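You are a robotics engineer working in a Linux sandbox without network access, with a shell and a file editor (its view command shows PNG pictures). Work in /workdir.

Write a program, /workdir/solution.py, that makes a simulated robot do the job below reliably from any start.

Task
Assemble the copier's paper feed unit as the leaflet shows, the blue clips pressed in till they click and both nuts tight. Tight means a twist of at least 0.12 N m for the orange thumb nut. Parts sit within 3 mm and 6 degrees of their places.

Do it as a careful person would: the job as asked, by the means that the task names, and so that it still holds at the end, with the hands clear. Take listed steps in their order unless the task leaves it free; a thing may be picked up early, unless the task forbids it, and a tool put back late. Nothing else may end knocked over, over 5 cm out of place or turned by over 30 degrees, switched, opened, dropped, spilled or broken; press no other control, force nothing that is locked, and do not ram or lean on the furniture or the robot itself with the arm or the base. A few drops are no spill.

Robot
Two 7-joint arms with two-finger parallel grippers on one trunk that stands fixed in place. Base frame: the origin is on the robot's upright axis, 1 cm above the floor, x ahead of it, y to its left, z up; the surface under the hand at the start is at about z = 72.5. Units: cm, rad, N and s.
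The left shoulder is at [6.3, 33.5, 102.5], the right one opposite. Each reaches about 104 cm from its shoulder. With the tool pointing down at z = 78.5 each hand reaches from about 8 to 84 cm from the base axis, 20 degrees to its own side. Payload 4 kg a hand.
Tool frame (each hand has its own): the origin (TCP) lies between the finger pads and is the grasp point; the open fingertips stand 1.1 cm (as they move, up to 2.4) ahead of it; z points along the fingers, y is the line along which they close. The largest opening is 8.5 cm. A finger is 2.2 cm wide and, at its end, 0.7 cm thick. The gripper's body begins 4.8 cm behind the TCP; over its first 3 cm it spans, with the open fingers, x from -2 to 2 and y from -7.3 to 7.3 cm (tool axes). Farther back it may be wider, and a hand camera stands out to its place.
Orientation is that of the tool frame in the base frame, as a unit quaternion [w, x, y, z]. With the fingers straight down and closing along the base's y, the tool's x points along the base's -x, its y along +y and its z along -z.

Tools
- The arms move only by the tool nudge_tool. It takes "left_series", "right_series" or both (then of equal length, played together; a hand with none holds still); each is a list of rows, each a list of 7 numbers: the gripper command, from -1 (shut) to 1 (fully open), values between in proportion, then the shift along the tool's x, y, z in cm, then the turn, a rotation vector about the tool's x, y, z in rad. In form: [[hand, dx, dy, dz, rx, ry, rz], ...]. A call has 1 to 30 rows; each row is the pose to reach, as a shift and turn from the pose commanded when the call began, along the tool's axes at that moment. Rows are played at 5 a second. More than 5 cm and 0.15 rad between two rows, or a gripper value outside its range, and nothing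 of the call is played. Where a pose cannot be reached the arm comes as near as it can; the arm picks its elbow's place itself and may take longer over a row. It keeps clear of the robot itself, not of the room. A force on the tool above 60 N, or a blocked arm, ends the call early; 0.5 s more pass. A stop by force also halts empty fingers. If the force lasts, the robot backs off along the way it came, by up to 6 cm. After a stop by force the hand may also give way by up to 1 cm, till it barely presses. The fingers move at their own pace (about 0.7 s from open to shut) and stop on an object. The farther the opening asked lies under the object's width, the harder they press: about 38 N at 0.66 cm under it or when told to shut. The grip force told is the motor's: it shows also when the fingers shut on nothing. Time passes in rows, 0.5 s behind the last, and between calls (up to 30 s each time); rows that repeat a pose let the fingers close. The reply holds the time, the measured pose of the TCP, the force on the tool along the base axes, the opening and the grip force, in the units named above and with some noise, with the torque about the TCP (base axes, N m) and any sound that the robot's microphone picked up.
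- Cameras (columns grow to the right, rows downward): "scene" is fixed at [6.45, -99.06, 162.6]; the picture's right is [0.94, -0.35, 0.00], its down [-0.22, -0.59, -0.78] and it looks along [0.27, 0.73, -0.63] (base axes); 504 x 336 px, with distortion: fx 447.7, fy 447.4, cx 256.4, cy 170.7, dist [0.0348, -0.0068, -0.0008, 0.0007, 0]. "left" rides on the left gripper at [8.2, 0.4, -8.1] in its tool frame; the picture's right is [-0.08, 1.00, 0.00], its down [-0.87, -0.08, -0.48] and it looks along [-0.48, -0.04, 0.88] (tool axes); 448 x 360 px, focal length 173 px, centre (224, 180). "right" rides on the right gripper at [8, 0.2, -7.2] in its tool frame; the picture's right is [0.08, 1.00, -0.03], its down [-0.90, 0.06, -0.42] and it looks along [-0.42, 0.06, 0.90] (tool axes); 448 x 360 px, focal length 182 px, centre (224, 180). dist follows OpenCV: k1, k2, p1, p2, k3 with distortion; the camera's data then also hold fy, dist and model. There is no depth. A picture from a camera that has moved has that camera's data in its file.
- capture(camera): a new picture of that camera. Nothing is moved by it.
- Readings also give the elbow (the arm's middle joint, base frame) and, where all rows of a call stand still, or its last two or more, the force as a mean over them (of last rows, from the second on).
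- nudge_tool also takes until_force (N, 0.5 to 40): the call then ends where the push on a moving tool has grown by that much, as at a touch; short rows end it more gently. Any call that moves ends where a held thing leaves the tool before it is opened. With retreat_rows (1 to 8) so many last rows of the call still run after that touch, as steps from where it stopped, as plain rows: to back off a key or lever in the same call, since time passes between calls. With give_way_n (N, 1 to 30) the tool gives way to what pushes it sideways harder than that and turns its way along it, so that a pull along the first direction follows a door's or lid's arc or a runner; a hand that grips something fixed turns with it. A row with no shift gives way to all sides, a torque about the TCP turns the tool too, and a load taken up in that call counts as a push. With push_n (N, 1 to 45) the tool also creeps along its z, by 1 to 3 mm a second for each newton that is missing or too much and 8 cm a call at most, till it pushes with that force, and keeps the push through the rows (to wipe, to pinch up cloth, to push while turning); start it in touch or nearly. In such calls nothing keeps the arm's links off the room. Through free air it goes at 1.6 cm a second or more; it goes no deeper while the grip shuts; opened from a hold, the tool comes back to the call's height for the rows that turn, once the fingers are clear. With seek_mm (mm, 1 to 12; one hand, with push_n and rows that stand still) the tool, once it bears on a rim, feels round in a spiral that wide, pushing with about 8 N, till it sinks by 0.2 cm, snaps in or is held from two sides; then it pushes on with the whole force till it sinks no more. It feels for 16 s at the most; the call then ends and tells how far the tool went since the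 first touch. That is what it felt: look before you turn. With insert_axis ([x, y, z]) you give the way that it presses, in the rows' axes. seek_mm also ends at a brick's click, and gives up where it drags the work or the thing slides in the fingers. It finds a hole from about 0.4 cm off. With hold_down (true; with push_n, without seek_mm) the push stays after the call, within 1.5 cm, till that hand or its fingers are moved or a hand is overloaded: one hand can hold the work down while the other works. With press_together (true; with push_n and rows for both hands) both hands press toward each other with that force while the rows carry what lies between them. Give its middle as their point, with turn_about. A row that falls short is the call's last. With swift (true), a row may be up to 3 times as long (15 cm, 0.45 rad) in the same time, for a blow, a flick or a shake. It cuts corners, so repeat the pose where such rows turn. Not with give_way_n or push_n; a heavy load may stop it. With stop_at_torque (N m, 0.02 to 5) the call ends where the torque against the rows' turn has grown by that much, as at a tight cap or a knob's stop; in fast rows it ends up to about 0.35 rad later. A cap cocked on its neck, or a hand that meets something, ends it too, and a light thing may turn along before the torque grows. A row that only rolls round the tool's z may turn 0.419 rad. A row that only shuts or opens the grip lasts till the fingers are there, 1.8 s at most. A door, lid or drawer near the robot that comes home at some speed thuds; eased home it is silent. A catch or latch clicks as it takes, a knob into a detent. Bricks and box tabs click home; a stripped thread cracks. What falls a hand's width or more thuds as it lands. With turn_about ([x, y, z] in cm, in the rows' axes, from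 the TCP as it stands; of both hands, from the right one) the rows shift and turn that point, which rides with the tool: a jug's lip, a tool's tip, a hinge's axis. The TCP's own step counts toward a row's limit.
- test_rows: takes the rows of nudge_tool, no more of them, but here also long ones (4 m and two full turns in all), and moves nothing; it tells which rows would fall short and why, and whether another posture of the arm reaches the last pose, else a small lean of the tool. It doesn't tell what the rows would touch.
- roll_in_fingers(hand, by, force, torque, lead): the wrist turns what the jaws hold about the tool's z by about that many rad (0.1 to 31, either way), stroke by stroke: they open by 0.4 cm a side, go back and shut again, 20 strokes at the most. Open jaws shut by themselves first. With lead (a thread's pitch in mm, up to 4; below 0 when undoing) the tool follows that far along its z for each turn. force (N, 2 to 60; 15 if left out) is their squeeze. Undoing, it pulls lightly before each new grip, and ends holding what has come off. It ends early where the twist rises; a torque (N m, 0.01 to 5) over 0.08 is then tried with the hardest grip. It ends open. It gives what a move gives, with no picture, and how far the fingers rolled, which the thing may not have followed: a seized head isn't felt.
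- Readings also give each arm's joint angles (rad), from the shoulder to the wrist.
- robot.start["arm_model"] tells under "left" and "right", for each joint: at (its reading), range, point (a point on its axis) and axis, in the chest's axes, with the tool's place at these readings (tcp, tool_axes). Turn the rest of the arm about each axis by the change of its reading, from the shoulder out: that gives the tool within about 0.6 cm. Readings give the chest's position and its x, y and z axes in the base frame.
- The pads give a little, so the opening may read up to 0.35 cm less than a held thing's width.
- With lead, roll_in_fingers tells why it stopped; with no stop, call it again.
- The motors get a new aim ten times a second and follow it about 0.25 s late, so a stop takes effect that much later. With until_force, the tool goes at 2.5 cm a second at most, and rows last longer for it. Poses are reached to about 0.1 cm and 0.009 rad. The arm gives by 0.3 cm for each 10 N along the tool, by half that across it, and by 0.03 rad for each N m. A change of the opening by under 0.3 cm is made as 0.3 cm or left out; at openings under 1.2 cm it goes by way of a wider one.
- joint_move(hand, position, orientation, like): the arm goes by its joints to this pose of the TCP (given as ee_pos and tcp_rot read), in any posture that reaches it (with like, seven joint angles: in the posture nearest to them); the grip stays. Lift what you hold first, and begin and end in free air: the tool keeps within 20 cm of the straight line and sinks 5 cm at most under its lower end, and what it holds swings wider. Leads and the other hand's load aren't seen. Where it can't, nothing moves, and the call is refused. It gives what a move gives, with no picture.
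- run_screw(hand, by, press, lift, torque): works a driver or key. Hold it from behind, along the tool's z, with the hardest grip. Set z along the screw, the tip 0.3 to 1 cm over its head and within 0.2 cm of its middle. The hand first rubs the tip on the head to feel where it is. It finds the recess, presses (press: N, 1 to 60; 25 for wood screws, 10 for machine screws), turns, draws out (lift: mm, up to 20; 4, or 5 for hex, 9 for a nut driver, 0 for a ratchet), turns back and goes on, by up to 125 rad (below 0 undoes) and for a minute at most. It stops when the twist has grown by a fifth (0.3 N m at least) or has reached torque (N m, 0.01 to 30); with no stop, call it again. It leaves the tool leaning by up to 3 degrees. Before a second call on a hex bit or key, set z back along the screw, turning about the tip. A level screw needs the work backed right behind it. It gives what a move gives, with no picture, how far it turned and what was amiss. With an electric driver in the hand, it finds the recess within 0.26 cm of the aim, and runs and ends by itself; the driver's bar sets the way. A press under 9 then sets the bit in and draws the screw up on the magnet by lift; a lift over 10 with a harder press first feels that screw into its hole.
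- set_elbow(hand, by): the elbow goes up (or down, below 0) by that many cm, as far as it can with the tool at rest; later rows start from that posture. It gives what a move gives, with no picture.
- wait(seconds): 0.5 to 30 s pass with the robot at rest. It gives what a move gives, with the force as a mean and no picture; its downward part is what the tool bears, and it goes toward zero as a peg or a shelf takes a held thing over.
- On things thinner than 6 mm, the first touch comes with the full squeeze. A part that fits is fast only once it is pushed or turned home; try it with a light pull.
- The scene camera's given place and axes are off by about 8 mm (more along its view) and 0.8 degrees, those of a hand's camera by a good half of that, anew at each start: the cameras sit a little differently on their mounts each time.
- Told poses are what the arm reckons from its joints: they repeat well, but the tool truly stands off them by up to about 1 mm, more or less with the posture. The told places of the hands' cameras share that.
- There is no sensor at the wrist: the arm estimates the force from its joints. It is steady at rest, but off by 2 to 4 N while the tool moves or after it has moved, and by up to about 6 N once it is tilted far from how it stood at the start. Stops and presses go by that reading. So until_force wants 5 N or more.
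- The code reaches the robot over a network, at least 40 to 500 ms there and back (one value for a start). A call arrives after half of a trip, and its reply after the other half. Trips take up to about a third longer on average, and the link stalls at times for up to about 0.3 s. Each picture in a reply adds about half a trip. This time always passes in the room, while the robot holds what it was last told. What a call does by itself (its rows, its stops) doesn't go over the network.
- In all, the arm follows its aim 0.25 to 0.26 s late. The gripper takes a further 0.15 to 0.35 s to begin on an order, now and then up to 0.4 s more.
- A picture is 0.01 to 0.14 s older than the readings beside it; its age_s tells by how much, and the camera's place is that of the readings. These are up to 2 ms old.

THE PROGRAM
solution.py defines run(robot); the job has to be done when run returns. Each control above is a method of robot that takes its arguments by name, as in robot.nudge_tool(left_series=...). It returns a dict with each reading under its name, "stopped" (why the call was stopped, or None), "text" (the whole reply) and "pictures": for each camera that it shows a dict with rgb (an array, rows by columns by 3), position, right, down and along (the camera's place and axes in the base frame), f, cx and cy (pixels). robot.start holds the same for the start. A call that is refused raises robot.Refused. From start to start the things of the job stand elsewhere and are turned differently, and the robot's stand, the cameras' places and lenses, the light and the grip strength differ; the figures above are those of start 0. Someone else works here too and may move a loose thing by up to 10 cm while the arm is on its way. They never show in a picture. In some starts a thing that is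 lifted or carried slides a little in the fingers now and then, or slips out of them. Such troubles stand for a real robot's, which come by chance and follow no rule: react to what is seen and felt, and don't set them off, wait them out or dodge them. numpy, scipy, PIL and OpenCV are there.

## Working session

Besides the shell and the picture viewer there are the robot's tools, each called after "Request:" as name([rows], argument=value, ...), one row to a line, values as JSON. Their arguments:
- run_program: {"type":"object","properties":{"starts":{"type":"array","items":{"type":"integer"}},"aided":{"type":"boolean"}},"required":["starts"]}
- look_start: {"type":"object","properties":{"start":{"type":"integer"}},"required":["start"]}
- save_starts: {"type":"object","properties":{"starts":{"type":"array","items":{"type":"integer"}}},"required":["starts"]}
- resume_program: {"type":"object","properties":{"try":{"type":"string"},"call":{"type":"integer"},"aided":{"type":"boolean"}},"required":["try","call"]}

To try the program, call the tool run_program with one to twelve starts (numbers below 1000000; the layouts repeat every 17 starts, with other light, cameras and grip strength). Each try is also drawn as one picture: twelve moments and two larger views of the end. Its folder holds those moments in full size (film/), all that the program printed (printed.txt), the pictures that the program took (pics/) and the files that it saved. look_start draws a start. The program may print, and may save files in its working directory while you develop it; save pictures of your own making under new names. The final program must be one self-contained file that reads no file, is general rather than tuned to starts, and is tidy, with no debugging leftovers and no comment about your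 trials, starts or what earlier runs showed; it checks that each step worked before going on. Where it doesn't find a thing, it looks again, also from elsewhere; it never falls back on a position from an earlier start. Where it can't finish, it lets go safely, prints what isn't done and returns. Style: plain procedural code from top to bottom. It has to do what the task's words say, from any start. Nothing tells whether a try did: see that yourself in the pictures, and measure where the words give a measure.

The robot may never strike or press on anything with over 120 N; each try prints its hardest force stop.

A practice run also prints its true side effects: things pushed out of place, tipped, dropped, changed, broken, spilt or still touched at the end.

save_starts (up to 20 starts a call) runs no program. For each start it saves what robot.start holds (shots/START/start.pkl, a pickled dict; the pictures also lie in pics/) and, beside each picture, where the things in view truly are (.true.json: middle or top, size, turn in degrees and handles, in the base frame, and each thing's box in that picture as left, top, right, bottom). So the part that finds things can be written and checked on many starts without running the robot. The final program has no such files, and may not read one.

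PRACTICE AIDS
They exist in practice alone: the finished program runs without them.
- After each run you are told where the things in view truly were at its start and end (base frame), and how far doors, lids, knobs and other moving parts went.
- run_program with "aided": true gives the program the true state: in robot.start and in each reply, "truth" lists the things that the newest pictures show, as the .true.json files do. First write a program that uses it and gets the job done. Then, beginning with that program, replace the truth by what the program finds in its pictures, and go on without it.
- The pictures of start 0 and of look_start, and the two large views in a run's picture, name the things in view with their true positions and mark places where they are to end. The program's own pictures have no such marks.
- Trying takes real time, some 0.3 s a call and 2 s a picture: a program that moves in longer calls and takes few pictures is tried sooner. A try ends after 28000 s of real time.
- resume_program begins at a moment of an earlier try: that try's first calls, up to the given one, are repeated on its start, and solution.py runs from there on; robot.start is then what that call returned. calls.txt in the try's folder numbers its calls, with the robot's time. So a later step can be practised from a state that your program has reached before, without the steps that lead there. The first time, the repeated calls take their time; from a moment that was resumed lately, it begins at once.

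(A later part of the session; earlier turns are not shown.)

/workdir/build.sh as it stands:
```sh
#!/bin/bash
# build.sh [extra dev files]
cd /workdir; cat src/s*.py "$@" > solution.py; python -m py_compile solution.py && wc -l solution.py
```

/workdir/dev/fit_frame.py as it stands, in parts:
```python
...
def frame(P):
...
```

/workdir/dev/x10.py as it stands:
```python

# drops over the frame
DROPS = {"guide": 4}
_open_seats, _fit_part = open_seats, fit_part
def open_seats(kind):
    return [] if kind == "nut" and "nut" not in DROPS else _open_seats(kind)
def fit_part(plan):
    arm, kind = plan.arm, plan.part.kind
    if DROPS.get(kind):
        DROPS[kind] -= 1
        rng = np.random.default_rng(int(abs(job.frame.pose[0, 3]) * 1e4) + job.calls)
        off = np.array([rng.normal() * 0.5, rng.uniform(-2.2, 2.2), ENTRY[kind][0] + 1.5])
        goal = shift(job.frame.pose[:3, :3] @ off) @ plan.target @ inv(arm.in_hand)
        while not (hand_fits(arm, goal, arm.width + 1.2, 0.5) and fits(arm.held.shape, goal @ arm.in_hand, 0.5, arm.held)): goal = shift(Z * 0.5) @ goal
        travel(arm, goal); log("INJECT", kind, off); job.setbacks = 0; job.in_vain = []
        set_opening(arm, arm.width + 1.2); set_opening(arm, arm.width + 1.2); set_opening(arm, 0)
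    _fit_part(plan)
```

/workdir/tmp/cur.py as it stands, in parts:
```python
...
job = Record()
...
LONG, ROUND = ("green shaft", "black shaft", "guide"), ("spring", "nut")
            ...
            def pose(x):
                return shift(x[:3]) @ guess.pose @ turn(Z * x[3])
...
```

Request:
run_program(starts=[400,401,402,403,404], aided=true)

```text
start 400: the program ran to its end; ended at 1420 s after 1020 calls; force stops 0; side effects: none; picture: runs/035_start400/film.png
truly, at the start (base frame, cm): pad spring middle [34.1, 6.9, 73.7], turned -100.0 degrees; cork separation pad middle [34.6, -7.9, 74.1], turned -93.0 degrees; white bearing middle [28.8, -1.5, 74.0], turned -157.0 degrees; white bearing middle [32.0, 12.4, 74.0], turned 129.0 degrees; white bearing middle [44.0, -42.0, 74.0], turned -35.0 degrees; white bearing middle [58.1, -12.0, 74.0], turned 169.0 degrees; green pick roller shaft middle [55.4, 19.2, 75.7], turned 87.0 degrees; black transport roller shaft middle [52.4, -30.7, 75.7], turned -93.0 degrees; paper guide middle [48.2, 18.9, 74.5], turned 98.0 degrees; blue bearing clip middle [30.8, -16.9, 73.8], turned -176.0 degrees; blue bearing clip middle [30.6, 20.8, 73.8], turned 65.0 degrees; blue bearing clip middle [28.7, 2.7, 73.8], turned -119.0 degrees; blue bearing clip middle [25.3, -14.4, 73.5], turned 155.0 degrees; orange thumb nut middle [56.6, -0.1, 73.8], turned -8.0 degrees; orange thumb nut middle [46.4, -21.4, 73.8], turned -14.0 degrees; feed unit frame middle [45.1, -4.8, 76.2], turned -93.0 degrees
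truly, at the end (base frame, cm): white bearing middle [43.5, 4.2, 76.2], turned 86.0 degrees; green pick roller shaft middle [42.8, -5.1, 76.7], turned -94.0 degrees; black transport roller shaft middle [47.3, -5.3, 76.7], turned -94.0 degrees; paper guide middle [45.1, -4.8, 78.7], turned 87.0 degrees; blue bearing clip middle [42.3, -13.4, 78.0], turned 87.0 degrees; blue bearing clip middle [47.9, 4.0, 78.0], turned 86.0 degrees; blue bearing clip middle [43.4, 4.2, 78.0], turned 87.0 degrees; blue bearing clip middle [46.8, -13.7, 78.0], turned -94.0 degrees; orange thumb nut middle [56.6, -0.1, 73.8], turned -8.0 degrees; orange thumb nut middle [46.4, -21.4, 73.8], turned -14.0 degrees
Setback: the guide slipped.
Setback: the guide slipped.
Setback: the guide is not where it was.
Setback: the guide slipped.
Setback: the guide slipped.
The feed unit is assembled.

start 401: the program ran to its end; ended at 1394 s after 1000 calls; force stops 0; side effects: none; picture: runs/035_start401/film.png
truly, at the start (base frame, cm): pad spring middle [50.1, 8.5, 75.1], turned 94.0 degrees; cork separation pad middle [49.2, -4.2, 75.6], turned -84.0 degrees; white bearing middle [41.7, 20.9, 75.4], turned -127.0 degrees; white bearing middle [41.2, 13.3, 75.4], turned 167.0 degrees; white bearing middle [72.9, -11.6, 75.4], turned 109.0 degrees; white bearing middle [46.5, -19.5, 75.4], turned 129.0 degrees; green pick roller shaft middle [65.9, 26.9, 77.2], turned -84.0 degrees; black transport roller shaft middle [71.0, -24.5, 77.2], turned -84.0 degrees; paper guide middle [58.0, 23.0, 76.0], turned 112.0 degrees; blue bearing clip middle [44.8, 1.6, 75.2], turned 48.0 degrees; blue bearing clip middle [42.8, 9.6, 75.2], turned 135.0 degrees; blue bearing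 clip middle [73.7, -0.8, 75.2], turned 75.0 degrees; blue bearing clip middle [43.3, -27.8, 74.7], turned -176.0 degrees; orange thumb nut middle [67.8, -11.3, 75.2], turned 34.0 degrees; orange thumb nut middle [68.9, 6.6, 75.2], turned -93.0 degrees; feed unit frame middle [59.3, 0.7, 77.7], turned -84.0 degrees
truly, at the end (base frame, cm): cork separation pad middle [57.0, 0.5, 76.5], turned -84.0 degrees; white bearing middle [56.1, 9.6, 77.7], turned 96.0 degrees; green pick roller shaft middle [57.1, 0.1, 78.2], turned -84.0 degrees; black transport roller shaft middle [61.7, 0.6, 78.2], turned -84.0 degrees; paper guide middle [59.4, 0.7, 80.3], turned 96.0 degrees; blue bearing clip middle [60.7, 10.1, 79.6], turned -84.0 degrees; blue bearing clip middle [62.5, -8.2, 79.6], turned -84.0 degrees; blue bearing clip middle [56.1, 9.6, 79.6], turned -84.0 degrees; blue bearing clip middle [57.9, -8.6, 79.6], turned 95.0 degrees; orange thumb nut middle [67.7, -11.3, 75.2], turned 34.0 degrees; orange thumb nut middle [68.9, 6.6, 75.2], turned -93.0 degrees
Setback: the black shaft slipped.
Setback: the guide slipped.
Setback: the guide slipped.
Setback: the guide slipped.
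Setback: the guide slipped.
The feed unit is assembled.

start 402: the program ran to its end; ended at 1356 s after 1034 calls; force stops 0; side effects: none; picture: runs/035_start402/film.png
truly, at the start (base frame, cm): pad spring middle [38.5, 3.4, 74.4], turned -156.0 degrees; cork separation pad middle [38.7, -7.3, 74.9], turned -90.0 degrees; white bearing middle [32.2, -6.9, 74.7], turned -172.0 degrees; white bearing middle [37.2, 25.4, 74.7], turned 42.0 degrees; white bearing middle [58.7, -11.4, 74.7], turned -95.0 degrees; white bearing middle [62.0, -16.9, 74.7], turned -68.0 degrees; green pick roller shaft middle [58.6, 21.8, 76.5], turned -90.0 degrees; black transport roller shaft middle [58.2, -29.9, 76.5], turned -90.0 degrees; paper guide middle [50.3, 21.8, 75.1], turned -116.0 degrees; blue bearing clip middle [36.9, -13.1, 74.5], turned 25.0 degrees; blue bearing clip middle [34.3, 1.8, 74.5], turned -106.0 degrees; blue bearing clip middle [57.9, -2.0, 74.5], turned 28.0 degrees; blue bearing clip middle [31.7, -28.1, 74.5], turned 137.0 degrees; orange thumb nut middle [36.2, -19.5, 74.6], turned 87.0 degrees; orange thumb nut middle [49.1, -24.8, 74.6], turned 92.0 degrees; feed unit frame middle [49.3, -3.5, 77.1], turned -90.0 degrees
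truly, at the end (base frame, cm): cork separation pad middle [47.0, -3.5, 75.9], turned -90.0 degrees; white bearing middle [47.1, -12.8, 77.0], turned 90.0 degrees; white bearing middle [51.6, -12.8, 77.0], turned -90.0 degrees; green pick roller shaft middle [47.1, -4.0, 77.5], turned -90.0 degrees; black transport roller shaft middle [51.7, -4.1, 77.5], turned -90.0 degrees; paper guide middle [49.5, -3.6, 79.6], turned -90.0 degrees; blue bearing clip middle [47.0, -12.7, 78.9], turned 90.0 degrees; blue bearing clip middle [51.8, 5.6, 78.9], turned 90.0 degrees; blue bearing clip middle [51.6, -12.8, 78.9], turned 89.0 degrees; blue bearing clip middle [47.1, 5.6, 78.9], turned 90.0 degrees; orange thumb nut middle [36.2, -19.5, 74.6], turned 87.0 degrees; orange thumb nut middle [49.1, -24.8, 74.6], turned 92.0 degrees
Setback: the guide slipped.
Setback: the guide slipped.
Setback: the guide is not where it was.
Setback: the guide slipped.
Setback: the guide is not where it was.
Setback: the guide slipped.
The feed unit is assembled.

start 403: the program ran to its end; ended at 1512 s after 998 calls; force stops 0; side effects: none; picture: runs/035_start403/film.png
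truly, at the start (base frame, cm): pad spring middle [42.0, -0.9, 74.8], turned 180.0 degrees; cork separation pad middle [43.2, -4.9, 75.2], turned -93.0 degrees; white bearing middle [38.0, 12.8, 75.1], turned 171.0 degrees; white bearing middle [44.0, 12.2, 75.1], turned 172.0 degrees; white bearing middle [35.7, -31.1, 75.1], turned -15.0 degrees; white bearing middle [63.9, -4.1, 75.1], turned 105.0 degrees; green pick roller shaft middle [64.1, 23.4, 76.9], turned -93.0 degrees; black transport roller shaft middle [61.8, -28.2, 76.9], turned -93.0 degrees; paper guide middle [56.9, 21.9, 75.6], turned -93.0 degrees; blue bearing clip middle [39.9, 16.7, 74.9], turned -7.0 degrees; blue bearing clip middle [42.0, 26.4, 74.9], turned -172.0 degrees; blue bearing clip middle [34.6, -14.7, 74.3], turned -3.0 degrees; blue bearing clip middle [38.2, -20.8, 74.9], turned 127.0 degrees; orange thumb nut middle [39.7, -12.4, 74.9], turned -141.0 degrees; orange thumb nut middle [66.3, -9.1, 74.9], turned 155.0 degrees; feed unit frame middle [53.9, -1.6, 77.4], turned -93.0 degrees
truly, at the end (base frame, cm): cork separation pad middle [51.7, -1.5, 76.2], turned -93.0 degrees; white bearing middle [52.1, 7.6, 77.4], turned -93.0 degrees; white bearing middle [56.7, 7.5, 77.4], turned -93.0 degrees; white bearing middle [51.2, -10.7, 77.4], turned -93.0 degrees; white bearing middle [55.9, -10.9, 77.4], turned 87.0 degrees; green pick roller shaft middle [51.6, -1.9, 77.8], turned -93.0 degrees; black transport roller shaft middle [56.3, -2.1, 77.8], turned -93.0 degrees; paper guide middle [54.0, -1.6, 80.0], turned -92.0 degrees; blue bearing clip middle [56.7, 7.4, 79.2], turned 88.0 degrees; blue bearing clip middle [52.1, 7.7, 79.2], turned 88.0 degrees; blue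 bearing clip middle [51.3, -10.6, 79.2], turned -93.0 degrees; blue bearing clip middle [55.9, -10.8, 79.2], turned 87.0 degrees; orange thumb nut middle [39.7, -12.4, 74.9], turned -141.0 degrees; orange thumb nut middle [66.3, -9.1, 74.9], turned 155.0 degrees
Setback: the guide slipped.
Setback: the guide slipped.
Setback: the guide slipped.
Setback: the guide is not where it was.
Setback: the guide slipped.
The feed unit is assembled.

start 404: the program ran to its end; ended at 1710 s after 1125 calls; force stops 0; side effects: none; picture: runs/035_start404/film.png
truly, at the start (base frame, cm): pad spring middle [60.3, 6.2, 75.2], turned -45.0 degrees; cork separation pad middle [57.1, -3.8, 75.7], turned -96.0 degrees; white bearing middle [55.0, 18.9, 75.5], turned -65.0 degrees; white bearing middle [56.2, 11.6, 75.5], turned -169.0 degrees; white bearing middle [74.8, -9.7, 75.5], turned 20.0 degrees; white bearing middle [67.8, -34.6, 75.5], turned 120.0 degrees; green pick roller shaft middle [79.1, 22.1, 77.3], turned 84.0 degrees; black transport roller shaft middle [73.5, -27.4, 77.3], turned -96.0 degrees; paper guide middle [72.0, 21.1, 76.1], turned -96.0 degrees; blue bearing clip middle [55.7, 30.0, 75.3], turned 177.0 degrees; blue bearing clip middle [82.1, -0.3, 75.3], turned -172.0 degrees; blue bearing clip middle [68.6, -25.5, 75.3], turned -28.0 degrees; blue bearing clip middle [60.1, -25.5, 75.6], turned 2.0 degrees; orange thumb nut middle [49.5, -12.9, 75.4], turned 172.0 degrees; orange thumb nut middle [59.9, -15.0, 75.4], turned 93.0 degrees; feed unit frame middle [67.6, -1.3, 77.8], turned -96.0 degrees
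truly, at the end (base frame, cm): cork separation pad middle [65.6, -1.0, 76.6], turned -97.0 degrees; white bearing middle [66.5, 7.8, 77.7], turned -97.0 degrees; white bearing middle [71.0, 7.3, 77.7], turned -97.0 degrees; white bearing middle [69.0, -10.3, 77.7], turned -97.0 degrees; white bearing middle [64.5, -9.7, 77.7], turned 83.0 degrees; green pick roller shaft middle [65.4, -1.4, 78.2], turned -97.0 degrees; black transport roller shaft middle [69.9, -1.9, 78.2], turned -97.0 degrees; paper guide middle [67.7, -1.2, 80.2], turned 84.0 degrees; blue bearing clip middle [66.5, 7.8, 79.5], turned -96.0 degrees; blue bearing clip middle [69.0, -10.2, 79.5], turned 83.0 degrees; blue bearing clip middle [64.5, -9.7, 79.5], turned -97.0 degrees; blue bearing clip middle [70.9, 7.3, 79.5], turned -96.0 degrees; orange thumb nut middle [49.6, -12.9, 75.4], turned 172.0 degrees; orange thumb nut middle [59.9, -15.0, 75.4], turned 93.0 degrees
truly, parts that move: blue mailer left front ear turns from 90 (shut) to 0 (open) degrees: -0 at the start, -0 to -0 on the way, -0 at the end
Setback: the guide slipped.
Setback: the guide slipped.
Setback: the guide slipped.
Setback: the guide slipped.
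Setback: the guide slipped.
The feed unit is assembled.
```

```bash
cd /workdir && cp -r src tmp/src_035 && for s in 400 401 402 403 404; do echo "$s: $(sed -n '/INJECT/,$p' runs/035_start$s/log.txt | grep -E "inspect guide" | sed -E 's/.*\(\[([^]]*)\], ([0-9]), ([0-9]+), ([0-9.]+).*/[\1] r\2 \3deg s\4;/' | tr -d ',' | tr '\n' ' ')"; done
python - <<'E'
s=open('dev/x10.py').read()
s=s.replace('DROPS = {"guide": 4}','DROPS = {}').replace('return [] if kind == "nut" and "nut" not in DROPS else _open_seats(kind)','return _open_seats(kind)')
s=s.replace('''    if DROPS.get(kind):''','''    if not DROPS:
        DROPS.update([{"clip": 2, "nut": 2}, {"nut": 3, "green shaft": 1, "black shaft": 1}, {"bearing": 2, "pad": 1, "clip": 1}][int(job.frame.pose[0, 3]) % 3])
    if DROPS.get(kind):''').replace('rng.normal() * 0.5, rng.uniform(-2.2, 2.2)','rng.normal() * (0.5 if kind in LONG else 1.2), rng.uniform(-2.2, 2.2)')
open('dev/x11.py','w').write(s)
E
./build.sh dev/dbg.py dev/x11.py
```

```text
400: [0.51 -1.78 5.52] r0 12deg s27.0; [2.65 18.74 -0.65] r5 170deg s6.1; [0.22 -2.13 5.29] r0 2deg s30.7; [0.39 1.67 5.2] r0 25deg s30.2; [0.54 1.1 6.07] r2 55deg s29.2; [-31.21 -7.88 0.57] r0 0deg s26.2; 
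401: [-0.12 2.07 5.49] r0 1deg s39.8; [-0.63 2.01 5.61] r0 5deg s37.6; [0.21 -1.14 5.85] r2 66deg s13.7; [-34.6 -8.83 0.58] r0 1deg s31.3; [-32.65 -6.84 0.54] r0 0deg s31.7; 
402: [-0.1 1.89 5.58] r0 8deg s28.0; [-3.76 17.91 2.44] r5 162deg s5.0; [-0.49 -2.08 5.45] r0 1deg s31.3; [-5.62 19.77 0.8] r3 150deg s9.3; [0.11 -0.9 6.23] r2 50deg s20.5; [-31.64 -7.18 0.62] r3 148deg s17.4; [-33.0 -7.94 0.7] r3 150deg s21.6; [-32.83 -8.01 0.64] r0 0deg s28.3; [-0.13 1.82 5.42] r0 19deg s36.3; 
403: [0.73 0.0 7.0] r0 0deg s32.3; [0.25 1.67 5.38] r0 35deg s39.6; [-15.55 17.4 1.32] r3 161deg s5.4; [0.27 1.13 4.79] r2 83deg s34.6; [34.51 -4.67 0.58] r3 148deg s27.6; [33.31 -4.95 0.56] r0 0deg s33.7; [-0.37 -1.75 5.37] r0 17deg s31.3; 
404: [-0.62 -1.06 5.71] r2 63deg s16.5; [32.59 -14.62 0.63] r3 150deg s19.9; [31.47 -13.97 0.5] r0 0deg s27.0; [0.4 -1.06 4.3] r2 82deg s22.7; [32.41 -13.76 0.49] r0 0deg s26.7; [-0.45 2.14 5.3] r0 7deg s32.7; [-0.03 -1.68 5.65] r0 9deg s21.2; [0.28 -1.59 5.35] r0 10deg s28.7; 
1794 solution.py
```

Request:
run_program(starts=[408,409,411,413,414,418], aided=true)

```text
start 408: the program ran to its end; ended at 1713 s after 899 calls; force stops 0; side effects: none; picture: runs/036_start408/film.png
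truly, at the start (base frame, cm): pad spring middle [42.1, 3.9, 73.7], turned 156.0 degrees; cork separation pad middle [41.3, -5.4, 74.2], turned -84.0 degrees; white bearing middle [34.9, -2.3, 74.0], turned 171.0 degrees; white bearing middle [46.3, 20.3, 74.0], turned -160.0 degrees; white bearing middle [37.6, -9.5, 74.0], turned -149.0 degrees; white bearing middle [38.2, -32.0, 74.0], turned -6.0 degrees; green pick roller shaft middle [57.8, 26.0, 75.8], turned -84.0 degrees; black transport roller shaft middle [63.5, -25.7, 75.8], turned -84.0 degrees; paper guide middle [51.1, 25.0, 74.6], turned -91.0 degrees; blue bearing clip middle [32.9, 12.5, 73.8], turned 41.0 degrees; blue bearing clip middle [33.2, 28.7, 73.8], turned -97.0 degrees; blue bearing clip middle [38.3, 4.0, 73.8], turned 144.0 degrees; blue bearing clip middle [42.2, -34.9, 73.8], turned -105.0 degrees; orange thumb nut middle [58.5, 5.8, 73.8], turned 35.0 degrees; orange thumb nut middle [40.0, -20.9, 73.8], turned -166.0 degrees; feed unit frame middle [51.5, -0.4, 76.4], turned -84.0 degrees
truly, at the end (base frame, cm): cork separation pad middle [49.2, -0.6, 75.1], turned -84.0 degrees; white bearing middle [50.3, -9.8, 76.3], turned 96.0 degrees; white bearing middle [52.8, 9.0, 76.3], turned -84.0 degrees; white bearing middle [48.2, 8.5, 76.3], turned -83.0 degrees; white bearing middle [54.9, -9.3, 76.3], turned -84.0 degrees; green pick roller shaft middle [49.3, -1.1, 76.8], turned -83.0 degrees; black transport roller shaft middle [53.9, -0.6, 76.8], turned -84.0 degrees; paper guide middle [51.6, -0.5, 78.9], turned -84.0 degrees; blue bearing clip middle [48.2, 8.5, 78.2], turned 97.0 degrees; blue bearing clip middle [52.8, 9.0, 78.2], turned 96.0 degrees; blue bearing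 clip middle [50.3, -9.8, 78.2], turned 97.0 degrees; blue bearing clip middle [54.9, -9.3, 78.2], turned 96.0 degrees; orange thumb nut middle [50.8, 6.1, 79.5], turned -172.0 degrees; orange thumb nut middle [52.3, -7.0, 79.5], turned 111.0 degrees
Setback: the clip slipped.
Setback: the clip slipped.
Setback: the nut slipped.
Setback: the nut slipped.
Setback: the fingers missed the nut.
The feed unit is assembled.

start 409: the program ran to its end; ended at 2040 s after 1373 calls; force stops 0; side effects: none; picture: runs/036_start409/film.png
truly, at the start (base frame, cm): pad spring middle [36.5, -17.2, 74.8], turned 130.0 degrees; cork separation pad middle [35.3, -12.2, 75.2], turned -88.0 degrees; white bearing middle [32.6, -19.0, 75.1], turned -55.0 degrees; white bearing middle [56.7, 1.0, 75.1], turned -129.0 degrees; white bearing middle [28.9, -4.4, 75.1], turned 69.0 degrees; white bearing middle [57.2, -13.5, 75.1], turned -85.0 degrees; green pick roller shaft middle [53.8, 17.4, 76.9], turned 92.0 degrees; black transport roller shaft middle [55.6, -33.8, 76.9], turned -88.0 degrees; paper guide middle [47.9, 14.2, 75.6], turned 83.0 degrees; blue bearing clip middle [26.4, -17.5, 74.3], turned -9.0 degrees; blue bearing clip middle [26.3, 21.7, 74.7], turned 165.0 degrees; blue bearing clip middle [33.5, -38.7, 74.9], turned -52.0 degrees; blue bearing clip middle [30.7, -28.9, 74.9], turned 19.0 degrees; orange thumb nut middle [27.1, -11.9, 74.3], turned -64.0 degrees; orange thumb nut middle [50.7, -36.7, 74.9], turned -13.0 degrees; feed unit frame middle [45.6, -8.1, 77.4], turned -88.0 degrees
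truly, at the end (base frame, cm): cork separation pad middle [43.6, -8.0, 76.2], turned -88.0 degrees; white bearing middle [47.8, 1.2, 77.3], turned -87.0 degrees; white bearing middle [43.3, 1.0, 77.3], turned 92.0 degrees; green pick roller shaft middle [43.5, -8.5, 77.8], turned -88.0 degrees; black transport roller shaft middle [47.4, -8.4, 78.5], turned -83.0 degrees; paper guide middle [49.2, 14.3, 75.3], turned 89.0 degrees; blue bearing clip middle [43.2, 1.0, 79.2], turned -88.0 degrees; blue bearing clip middle [26.2, 21.8, 74.6], turned 162.0 degrees; blue bearing clip middle [48.5, -17.0, 79.2], turned -88.0 degrees; blue bearing clip middle [43.9, -17.1, 79.2], turned 92.0 degrees; orange thumb nut middle [27.1, -11.9, 74.3], turned -64.0 degrees; orange thumb nut middle [50.9, -36.6, 74.9], turned -13.0 degrees
Setback: the clip slipped.
Setback: the clip slipped.
Setback: the guide did not go in.
Setback: the guide did not go in.
Setback: the guide did not go in.
Setback: the guide did not go in.
Setback: the fingers missed the guide.
Setback: the fingers missed the guide.
Setback: the guide did not go in.
Setback: the guide did not go in.
Setback: the guide did not go in.
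Setback: the guide did not go in.
Setback: the guide did not go in.
Setback: the guide did not go in.
Not fitted: 1 x guide, 2 x nut (the guide did not go in).

start 411: the program ran to its end; ended at 1911 s after 1079 calls; force stops 0; side effects: none; picture: runs/036_start411/film.png
truly, at the start (base frame, cm): pad spring middle [49.1, -12.6, 75.4], turned 28.0 degrees; cork separation pad middle [48.9, -6.7, 75.8], turned -92.0 degrees; white bearing middle [41.0, 22.2, 75.1], turned 0.0 degrees; white bearing middle [45.4, 26.1, 75.7], turned -43.0 degrees; white bearing middle [61.6, -39.3, 75.7], turned 108.0 degrees; white bearing middle [72.8, -15.9, 75.6], turned 39.0 degrees; green pick roller shaft middle [69.6, 22.2, 77.5], turned -92.0 degrees; black transport roller shaft middle [68.1, -30.0, 77.5], turned -92.0 degrees; paper guide middle [62.3, 20.6, 76.2], turned -92.0 degrees; blue bearing clip middle [42.0, -16.3, 75.4], turned -94.0 degrees; blue bearing clip middle [47.3, 11.1, 75.4], turned -66.0 degrees; blue bearing clip middle [45.1, -0.9, 75.4], turned -127.0 degrees; blue bearing clip middle [39.9, -25.6, 74.9], turned 179.0 degrees; orange thumb nut middle [72.3, -5.0, 75.5], turned -132.0 degrees; orange thumb nut middle [51.6, -26.0, 75.5], turned -49.0 degrees; feed unit frame middle [59.7, -3.2, 78.0], turned -92.0 degrees
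truly, at the end (base frame, cm): cork separation pad middle [57.4, -3.0, 76.8], turned -92.0 degrees; white bearing middle [57.8, 6.2, 78.0], turned 88.0 degrees; white bearing middle [62.4, 6.1, 78.0], turned -92.0 degrees; white bearing middle [57.1, -12.3, 78.0], turned 88.0 degrees; white bearing middle [61.8, -12.5, 78.0], turned 88.0 degrees; green pick roller shaft middle [57.4, -3.5, 78.5], turned -92.0 degrees; black transport roller shaft middle [62.1, -3.7, 78.5], turned -92.0 degrees; paper guide middle [59.8, -3.2, 80.6], turned -92.0 degrees; blue bearing clip middle [57.7, 6.2, 79.9], turned -92.0 degrees; blue bearing clip middle [62.4, 6.1, 79.9], turned 88.0 degrees; blue bearing clip middle [61.8, -12.4, 79.9], turned -92.0 degrees; blue bearing clip middle [57.1, -12.3, 79.9], turned 88.0 degrees; orange thumb nut middle [60.0, 3.5, 81.2], turned -117.0 degrees; orange thumb nut middle [59.6, -9.7, 81.2], turned -26.0 degrees
Setback: the pad slipped.
Setback: the bearing slipped.
Setback: the bearing slipped.
Setback: the bearing is not where it was.
Setback: the bearing is not where it was.
Setback: the clip slipped.
Setback: the nut is not where it was.
The feed unit is assembled.

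start 413: the program ran to its end; ended at 1641 s after 996 calls; force stops 0; side effects: none; picture: runs/036_start413/film.png
truly, at the start (base frame, cm): pad spring middle [37.2, 17.1, 75.1], turned 10.0 degrees; cork separation pad middle [35.7, 6.8, 75.6], turned -88.0 degrees; white bearing middle [55.1, 19.1, 75.4], turned -178.0 degrees; white bearing middle [31.8, 3.6, 75.4], turned 140.0 degrees; white bearing middle [32.0, -16.6, 75.4], turned -78.0 degrees; white bearing middle [54.8, 8.1, 75.4], turned -123.0 degrees; green pick roller shaft middle [54.4, 36.6, 77.2], turned 92.0 degrees; black transport roller shaft middle [56.0, -15.0, 77.2], turned -88.0 degrees; paper guide middle [45.1, 33.4, 75.6], turned 80.0 degrees; blue bearing clip middle [26.0, 30.8, 74.8], turned -126.0 degrees; blue bearing clip middle [31.0, 27.5, 75.2], turned 85.0 degrees; blue bearing clip middle [30.1, 18.2, 75.2], turned 164.0 degrees; blue bearing clip middle [38.7, 0.2, 75.2], turned -91.0 degrees; orange thumb nut middle [48.7, -22.6, 75.2], turned -165.0 degrees; orange thumb nut middle [38.2, -9.1, 75.2], turned -7.0 degrees; feed unit frame middle [46.1, 11.0, 77.7], turned -88.0 degrees
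truly, at the end (base frame, cm): cork separation pad middle [43.8, 10.9, 76.5], turned -89.0 degrees; white bearing middle [48.1, 20.2, 77.7], turned -88.0 degrees; white bearing middle [44.1, 1.7, 77.7], turned 92.0 degrees; white bearing middle [43.5, 20.1, 77.7], turned -89.0 degrees; green pick roller shaft middle [43.8, 10.5, 78.1], turned -88.0 degrees; black transport roller shaft middle [48.4, 10.6, 78.1], turned -88.0 degrees; paper guide middle [46.1, 10.9, 80.3], turned 92.0 degrees; blue bearing clip middle [48.7, 1.9, 79.5], turned -88.0 degrees; blue bearing clip middle [44.0, 1.8, 79.5], turned 92.0 degrees; blue bearing clip middle [43.5, 20.0, 79.5], turned -88.0 degrees; blue bearing clip middle [48.1, 20.2, 79.5], turned 91.0 degrees; orange thumb nut middle [45.9, 17.5, 80.8], turned 144.0 degrees; orange thumb nut middle [46.3, 4.4, 80.8], turned 65.0 degrees
Setback: the green shaft slipped.
Setback: the black shaft slipped.
Setback: the nut slipped.
Setback: the nut slipped.
Setback: the nut is not where it was.
Setback: the nut slipped.
Setback: the nut is not where it was.
The feed unit is assembled.

start 414: the program ran to its end; ended at 1558 s after 1125 calls; force stops 0; side effects: none; picture: runs/036_start414/film.png
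truly, at the start (base frame, cm): pad spring middle [43.9, -6.6, 75.1], turned 97.0 degrees; cork separation pad middle [44.5, -15.1, 75.6], turned -96.0 degrees; white bearing middle [35.5, -10.7, 74.8], turned 73.0 degrees; white bearing middle [76.1, 13.6, 74.8], turned 169.0 degrees; white bearing middle [37.0, -34.0, 75.4], turned -94.0 degrees; white bearing middle [43.4, -25.6, 75.4], turned 69.0 degrees; green pick roller shaft middle [68.0, 12.6, 77.3], turned 84.0 degrees; black transport roller shaft middle [62.2, -40.3, 77.3], turned -96.0 degrees; paper guide middle [60.7, 10.1, 76.0], turned 99.0 degrees; blue bearing clip middle [68.6, -4.6, 75.2], turned 96.0 degrees; blue bearing clip middle [72.4, 4.6, 75.2], turned -169.0 degrees; blue bearing clip middle [68.6, -17.8, 75.2], turned 128.0 degrees; blue bearing clip middle [41.4, -12.8, 75.2], turned 21.0 degrees; orange thumb nut middle [37.7, -29.3, 75.2], turned 37.0 degrees; orange thumb nut middle [67.1, -23.5, 75.2], turned -159.0 degrees; feed unit frame middle [55.8, -12.4, 77.8], turned -96.0 degrees
truly, at the end (base frame, cm): cork separation pad middle [53.8, -12.2, 76.6], turned -96.0 degrees; white bearing middle [54.9, -2.8, 77.8], turned 83.0 degrees; white bearing middle [59.6, -3.3, 77.8], turned 84.0 degrees; green pick roller shaft middle [53.8, -12.6, 78.3], turned -97.0 degrees; black transport roller shaft middle [58.5, -13.1, 78.3], turned -96.0 degrees; paper guide middle [61.1, 9.9, 76.0], turned 99.0 degrees; blue bearing clip middle [52.8, -21.6, 79.7], turned 84.0 degrees; blue bearing clip middle [59.6, -3.4, 79.7], turned 84.0 degrees; blue bearing clip middle [54.9, -2.8, 79.7], turned 84.0 degrees; orange thumb nut middle [37.9, -29.4, 75.2], turned 37.0 degrees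; orange thumb nut middle [64.2, -18.4, 75.2], turned -159.0 degrees
Setback: the green shaft did not go in.
Setback: the black shaft slipped.
Setback: the clip slipped.
Setback: the clip slipped.
Setback: the clip is not where it was.
Setback: the clip is not where it was.
Setback: the clip slipped.
Setback: no hand can take the clip.
Setback: the clip is not where it was.
Setback: no hand can take the clip.
Setback: no hand can take the clip.
Setback: the clip is not where it was.
Setback: no hand can take the clip.
Setback: no hand can take the clip.
Setback: no hand can take the clip.
Setback: the clip is not where it was.
Setback: no hand can take the clip.
Setback: no hand can take the clip.
Setback: no hand can take the clip.
Not fitted: 1 x clip, 1 x guide, 2 x nut (no hand can take the clip).

start 418: the program ran to its end; ended at 2532 s after 1919 calls; force stops 0; side effects: none; picture: runs/036_start418/film.png
truly, at the start (base frame, cm): pad spring middle [50.1, 8.5, 75.1], turned 94.0 degrees; cork separation pad middle [49.2, -4.2, 75.6], turned -84.0 degrees; white bearing middle [41.7, 20.9, 75.4], turned -127.0 degrees; white bearing middle [41.2, 13.3, 75.4], turned 167.0 degrees; white bearing middle [72.9, -11.6, 75.4], turned 109.0 degrees; white bearing middle [46.5, -19.5, 75.4], turned 129.0 degrees; green pick roller shaft middle [65.9, 26.9, 77.2], turned -84.0 degrees; black transport roller shaft middle [71.0, -24.5, 77.2], turned -84.0 degrees; paper guide middle [58.0, 23.0, 76.0], turned 112.0 degrees; blue bearing clip middle [44.8, 1.6, 75.2], turned 48.0 degrees; blue bearing clip middle [42.8, 9.6, 75.2], turned 135.0 degrees; blue bearing clip middle [73.7, -0.8, 75.2], turned 75.0 degrees; blue bearing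 clip middle [43.6, -27.8, 74.7], turned -175.0 degrees; orange thumb nut middle [67.8, -11.3, 75.2], turned 34.0 degrees; orange thumb nut middle [68.9, 6.6, 75.2], turned -93.0 degrees; feed unit frame middle [59.3, 0.7, 77.7], turned -84.0 degrees
truly, at the end (base frame, cm): white bearing middle [56.2, 9.6, 77.7], turned -84.0 degrees; white bearing middle [60.8, 10.1, 77.7], turned 96.0 degrees; green pick roller shaft middle [57.2, 0.1, 78.2], turned -84.0 degrees; black transport roller shaft middle [61.7, 0.5, 78.2], turned -85.0 degrees; paper guide middle [58.0, 23.0, 76.0], turned 112.0 degrees; blue bearing clip middle [56.2, 9.6, 79.6], turned -84.0 degrees; blue bearing clip middle [60.8, 10.1, 79.6], turned 96.0 degrees; orange thumb nut middle [67.8, -11.3, 75.2], turned 34.0 degrees; orange thumb nut middle [68.9, 6.6, 75.2], turned -93.0 degrees
Setback: the pad slipped.
Setback: the bearing slipped.
Setback: the bearing slipped.
Setback: the bearing is not where it was.
Setback: the clip slipped.
Setback: no clip is to be seen.
Setback: no clip is to be seen.
Setback: the clip is not where it was.
Setback: no clip is to be seen.
Setback: no clip is to be seen.
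Setback: no clip is to be seen.
Setback: no clip is to be seen.
Setback: no clip is to be seen.
Setback: no clip is to be seen.
Setback: no clip is to be seen.
Setback: no clip is to be seen.
Setback: no clip is to be seen.
Not fitted: 1 x clip, 1 x guide, 2 x nut (no clip is to be seen).
```

```bash
cd /workdir && ls src tmp | head -80 && cat final.sh build.sh
```

```text
src:
s1_geom.py
s2_see.py
s3_move.py
s4_find.py
s5_plan.py
s6_job.py

tmp:
__pycache__
a.png
a1.png
a2.png
b.png
c.png
c1.pkl
c2.pkl
c3.pkl
cur.py
final.py
hidden.png
pc.py
pk.py
solution_030.py
solution_032.py
src_017
src_021
src_023
src_025
src_026
src_028
src_030
src_032
src_035
up.py
#!/bin/bash
# final.sh [out] : solution without logging
cd /workdir; O=${1:-solution.py}; cat src/s*.py | grep -v -E '^\s*(log|checkpoint)\(' > $O; python -m py_compile $O && wc -l $O
#!/bin/bash
# build.sh [extra dev files]
cd /workdir; cat src/s*.py "$@" > solution.py; python -m py_compile solution.py && wc -l solution.py
```

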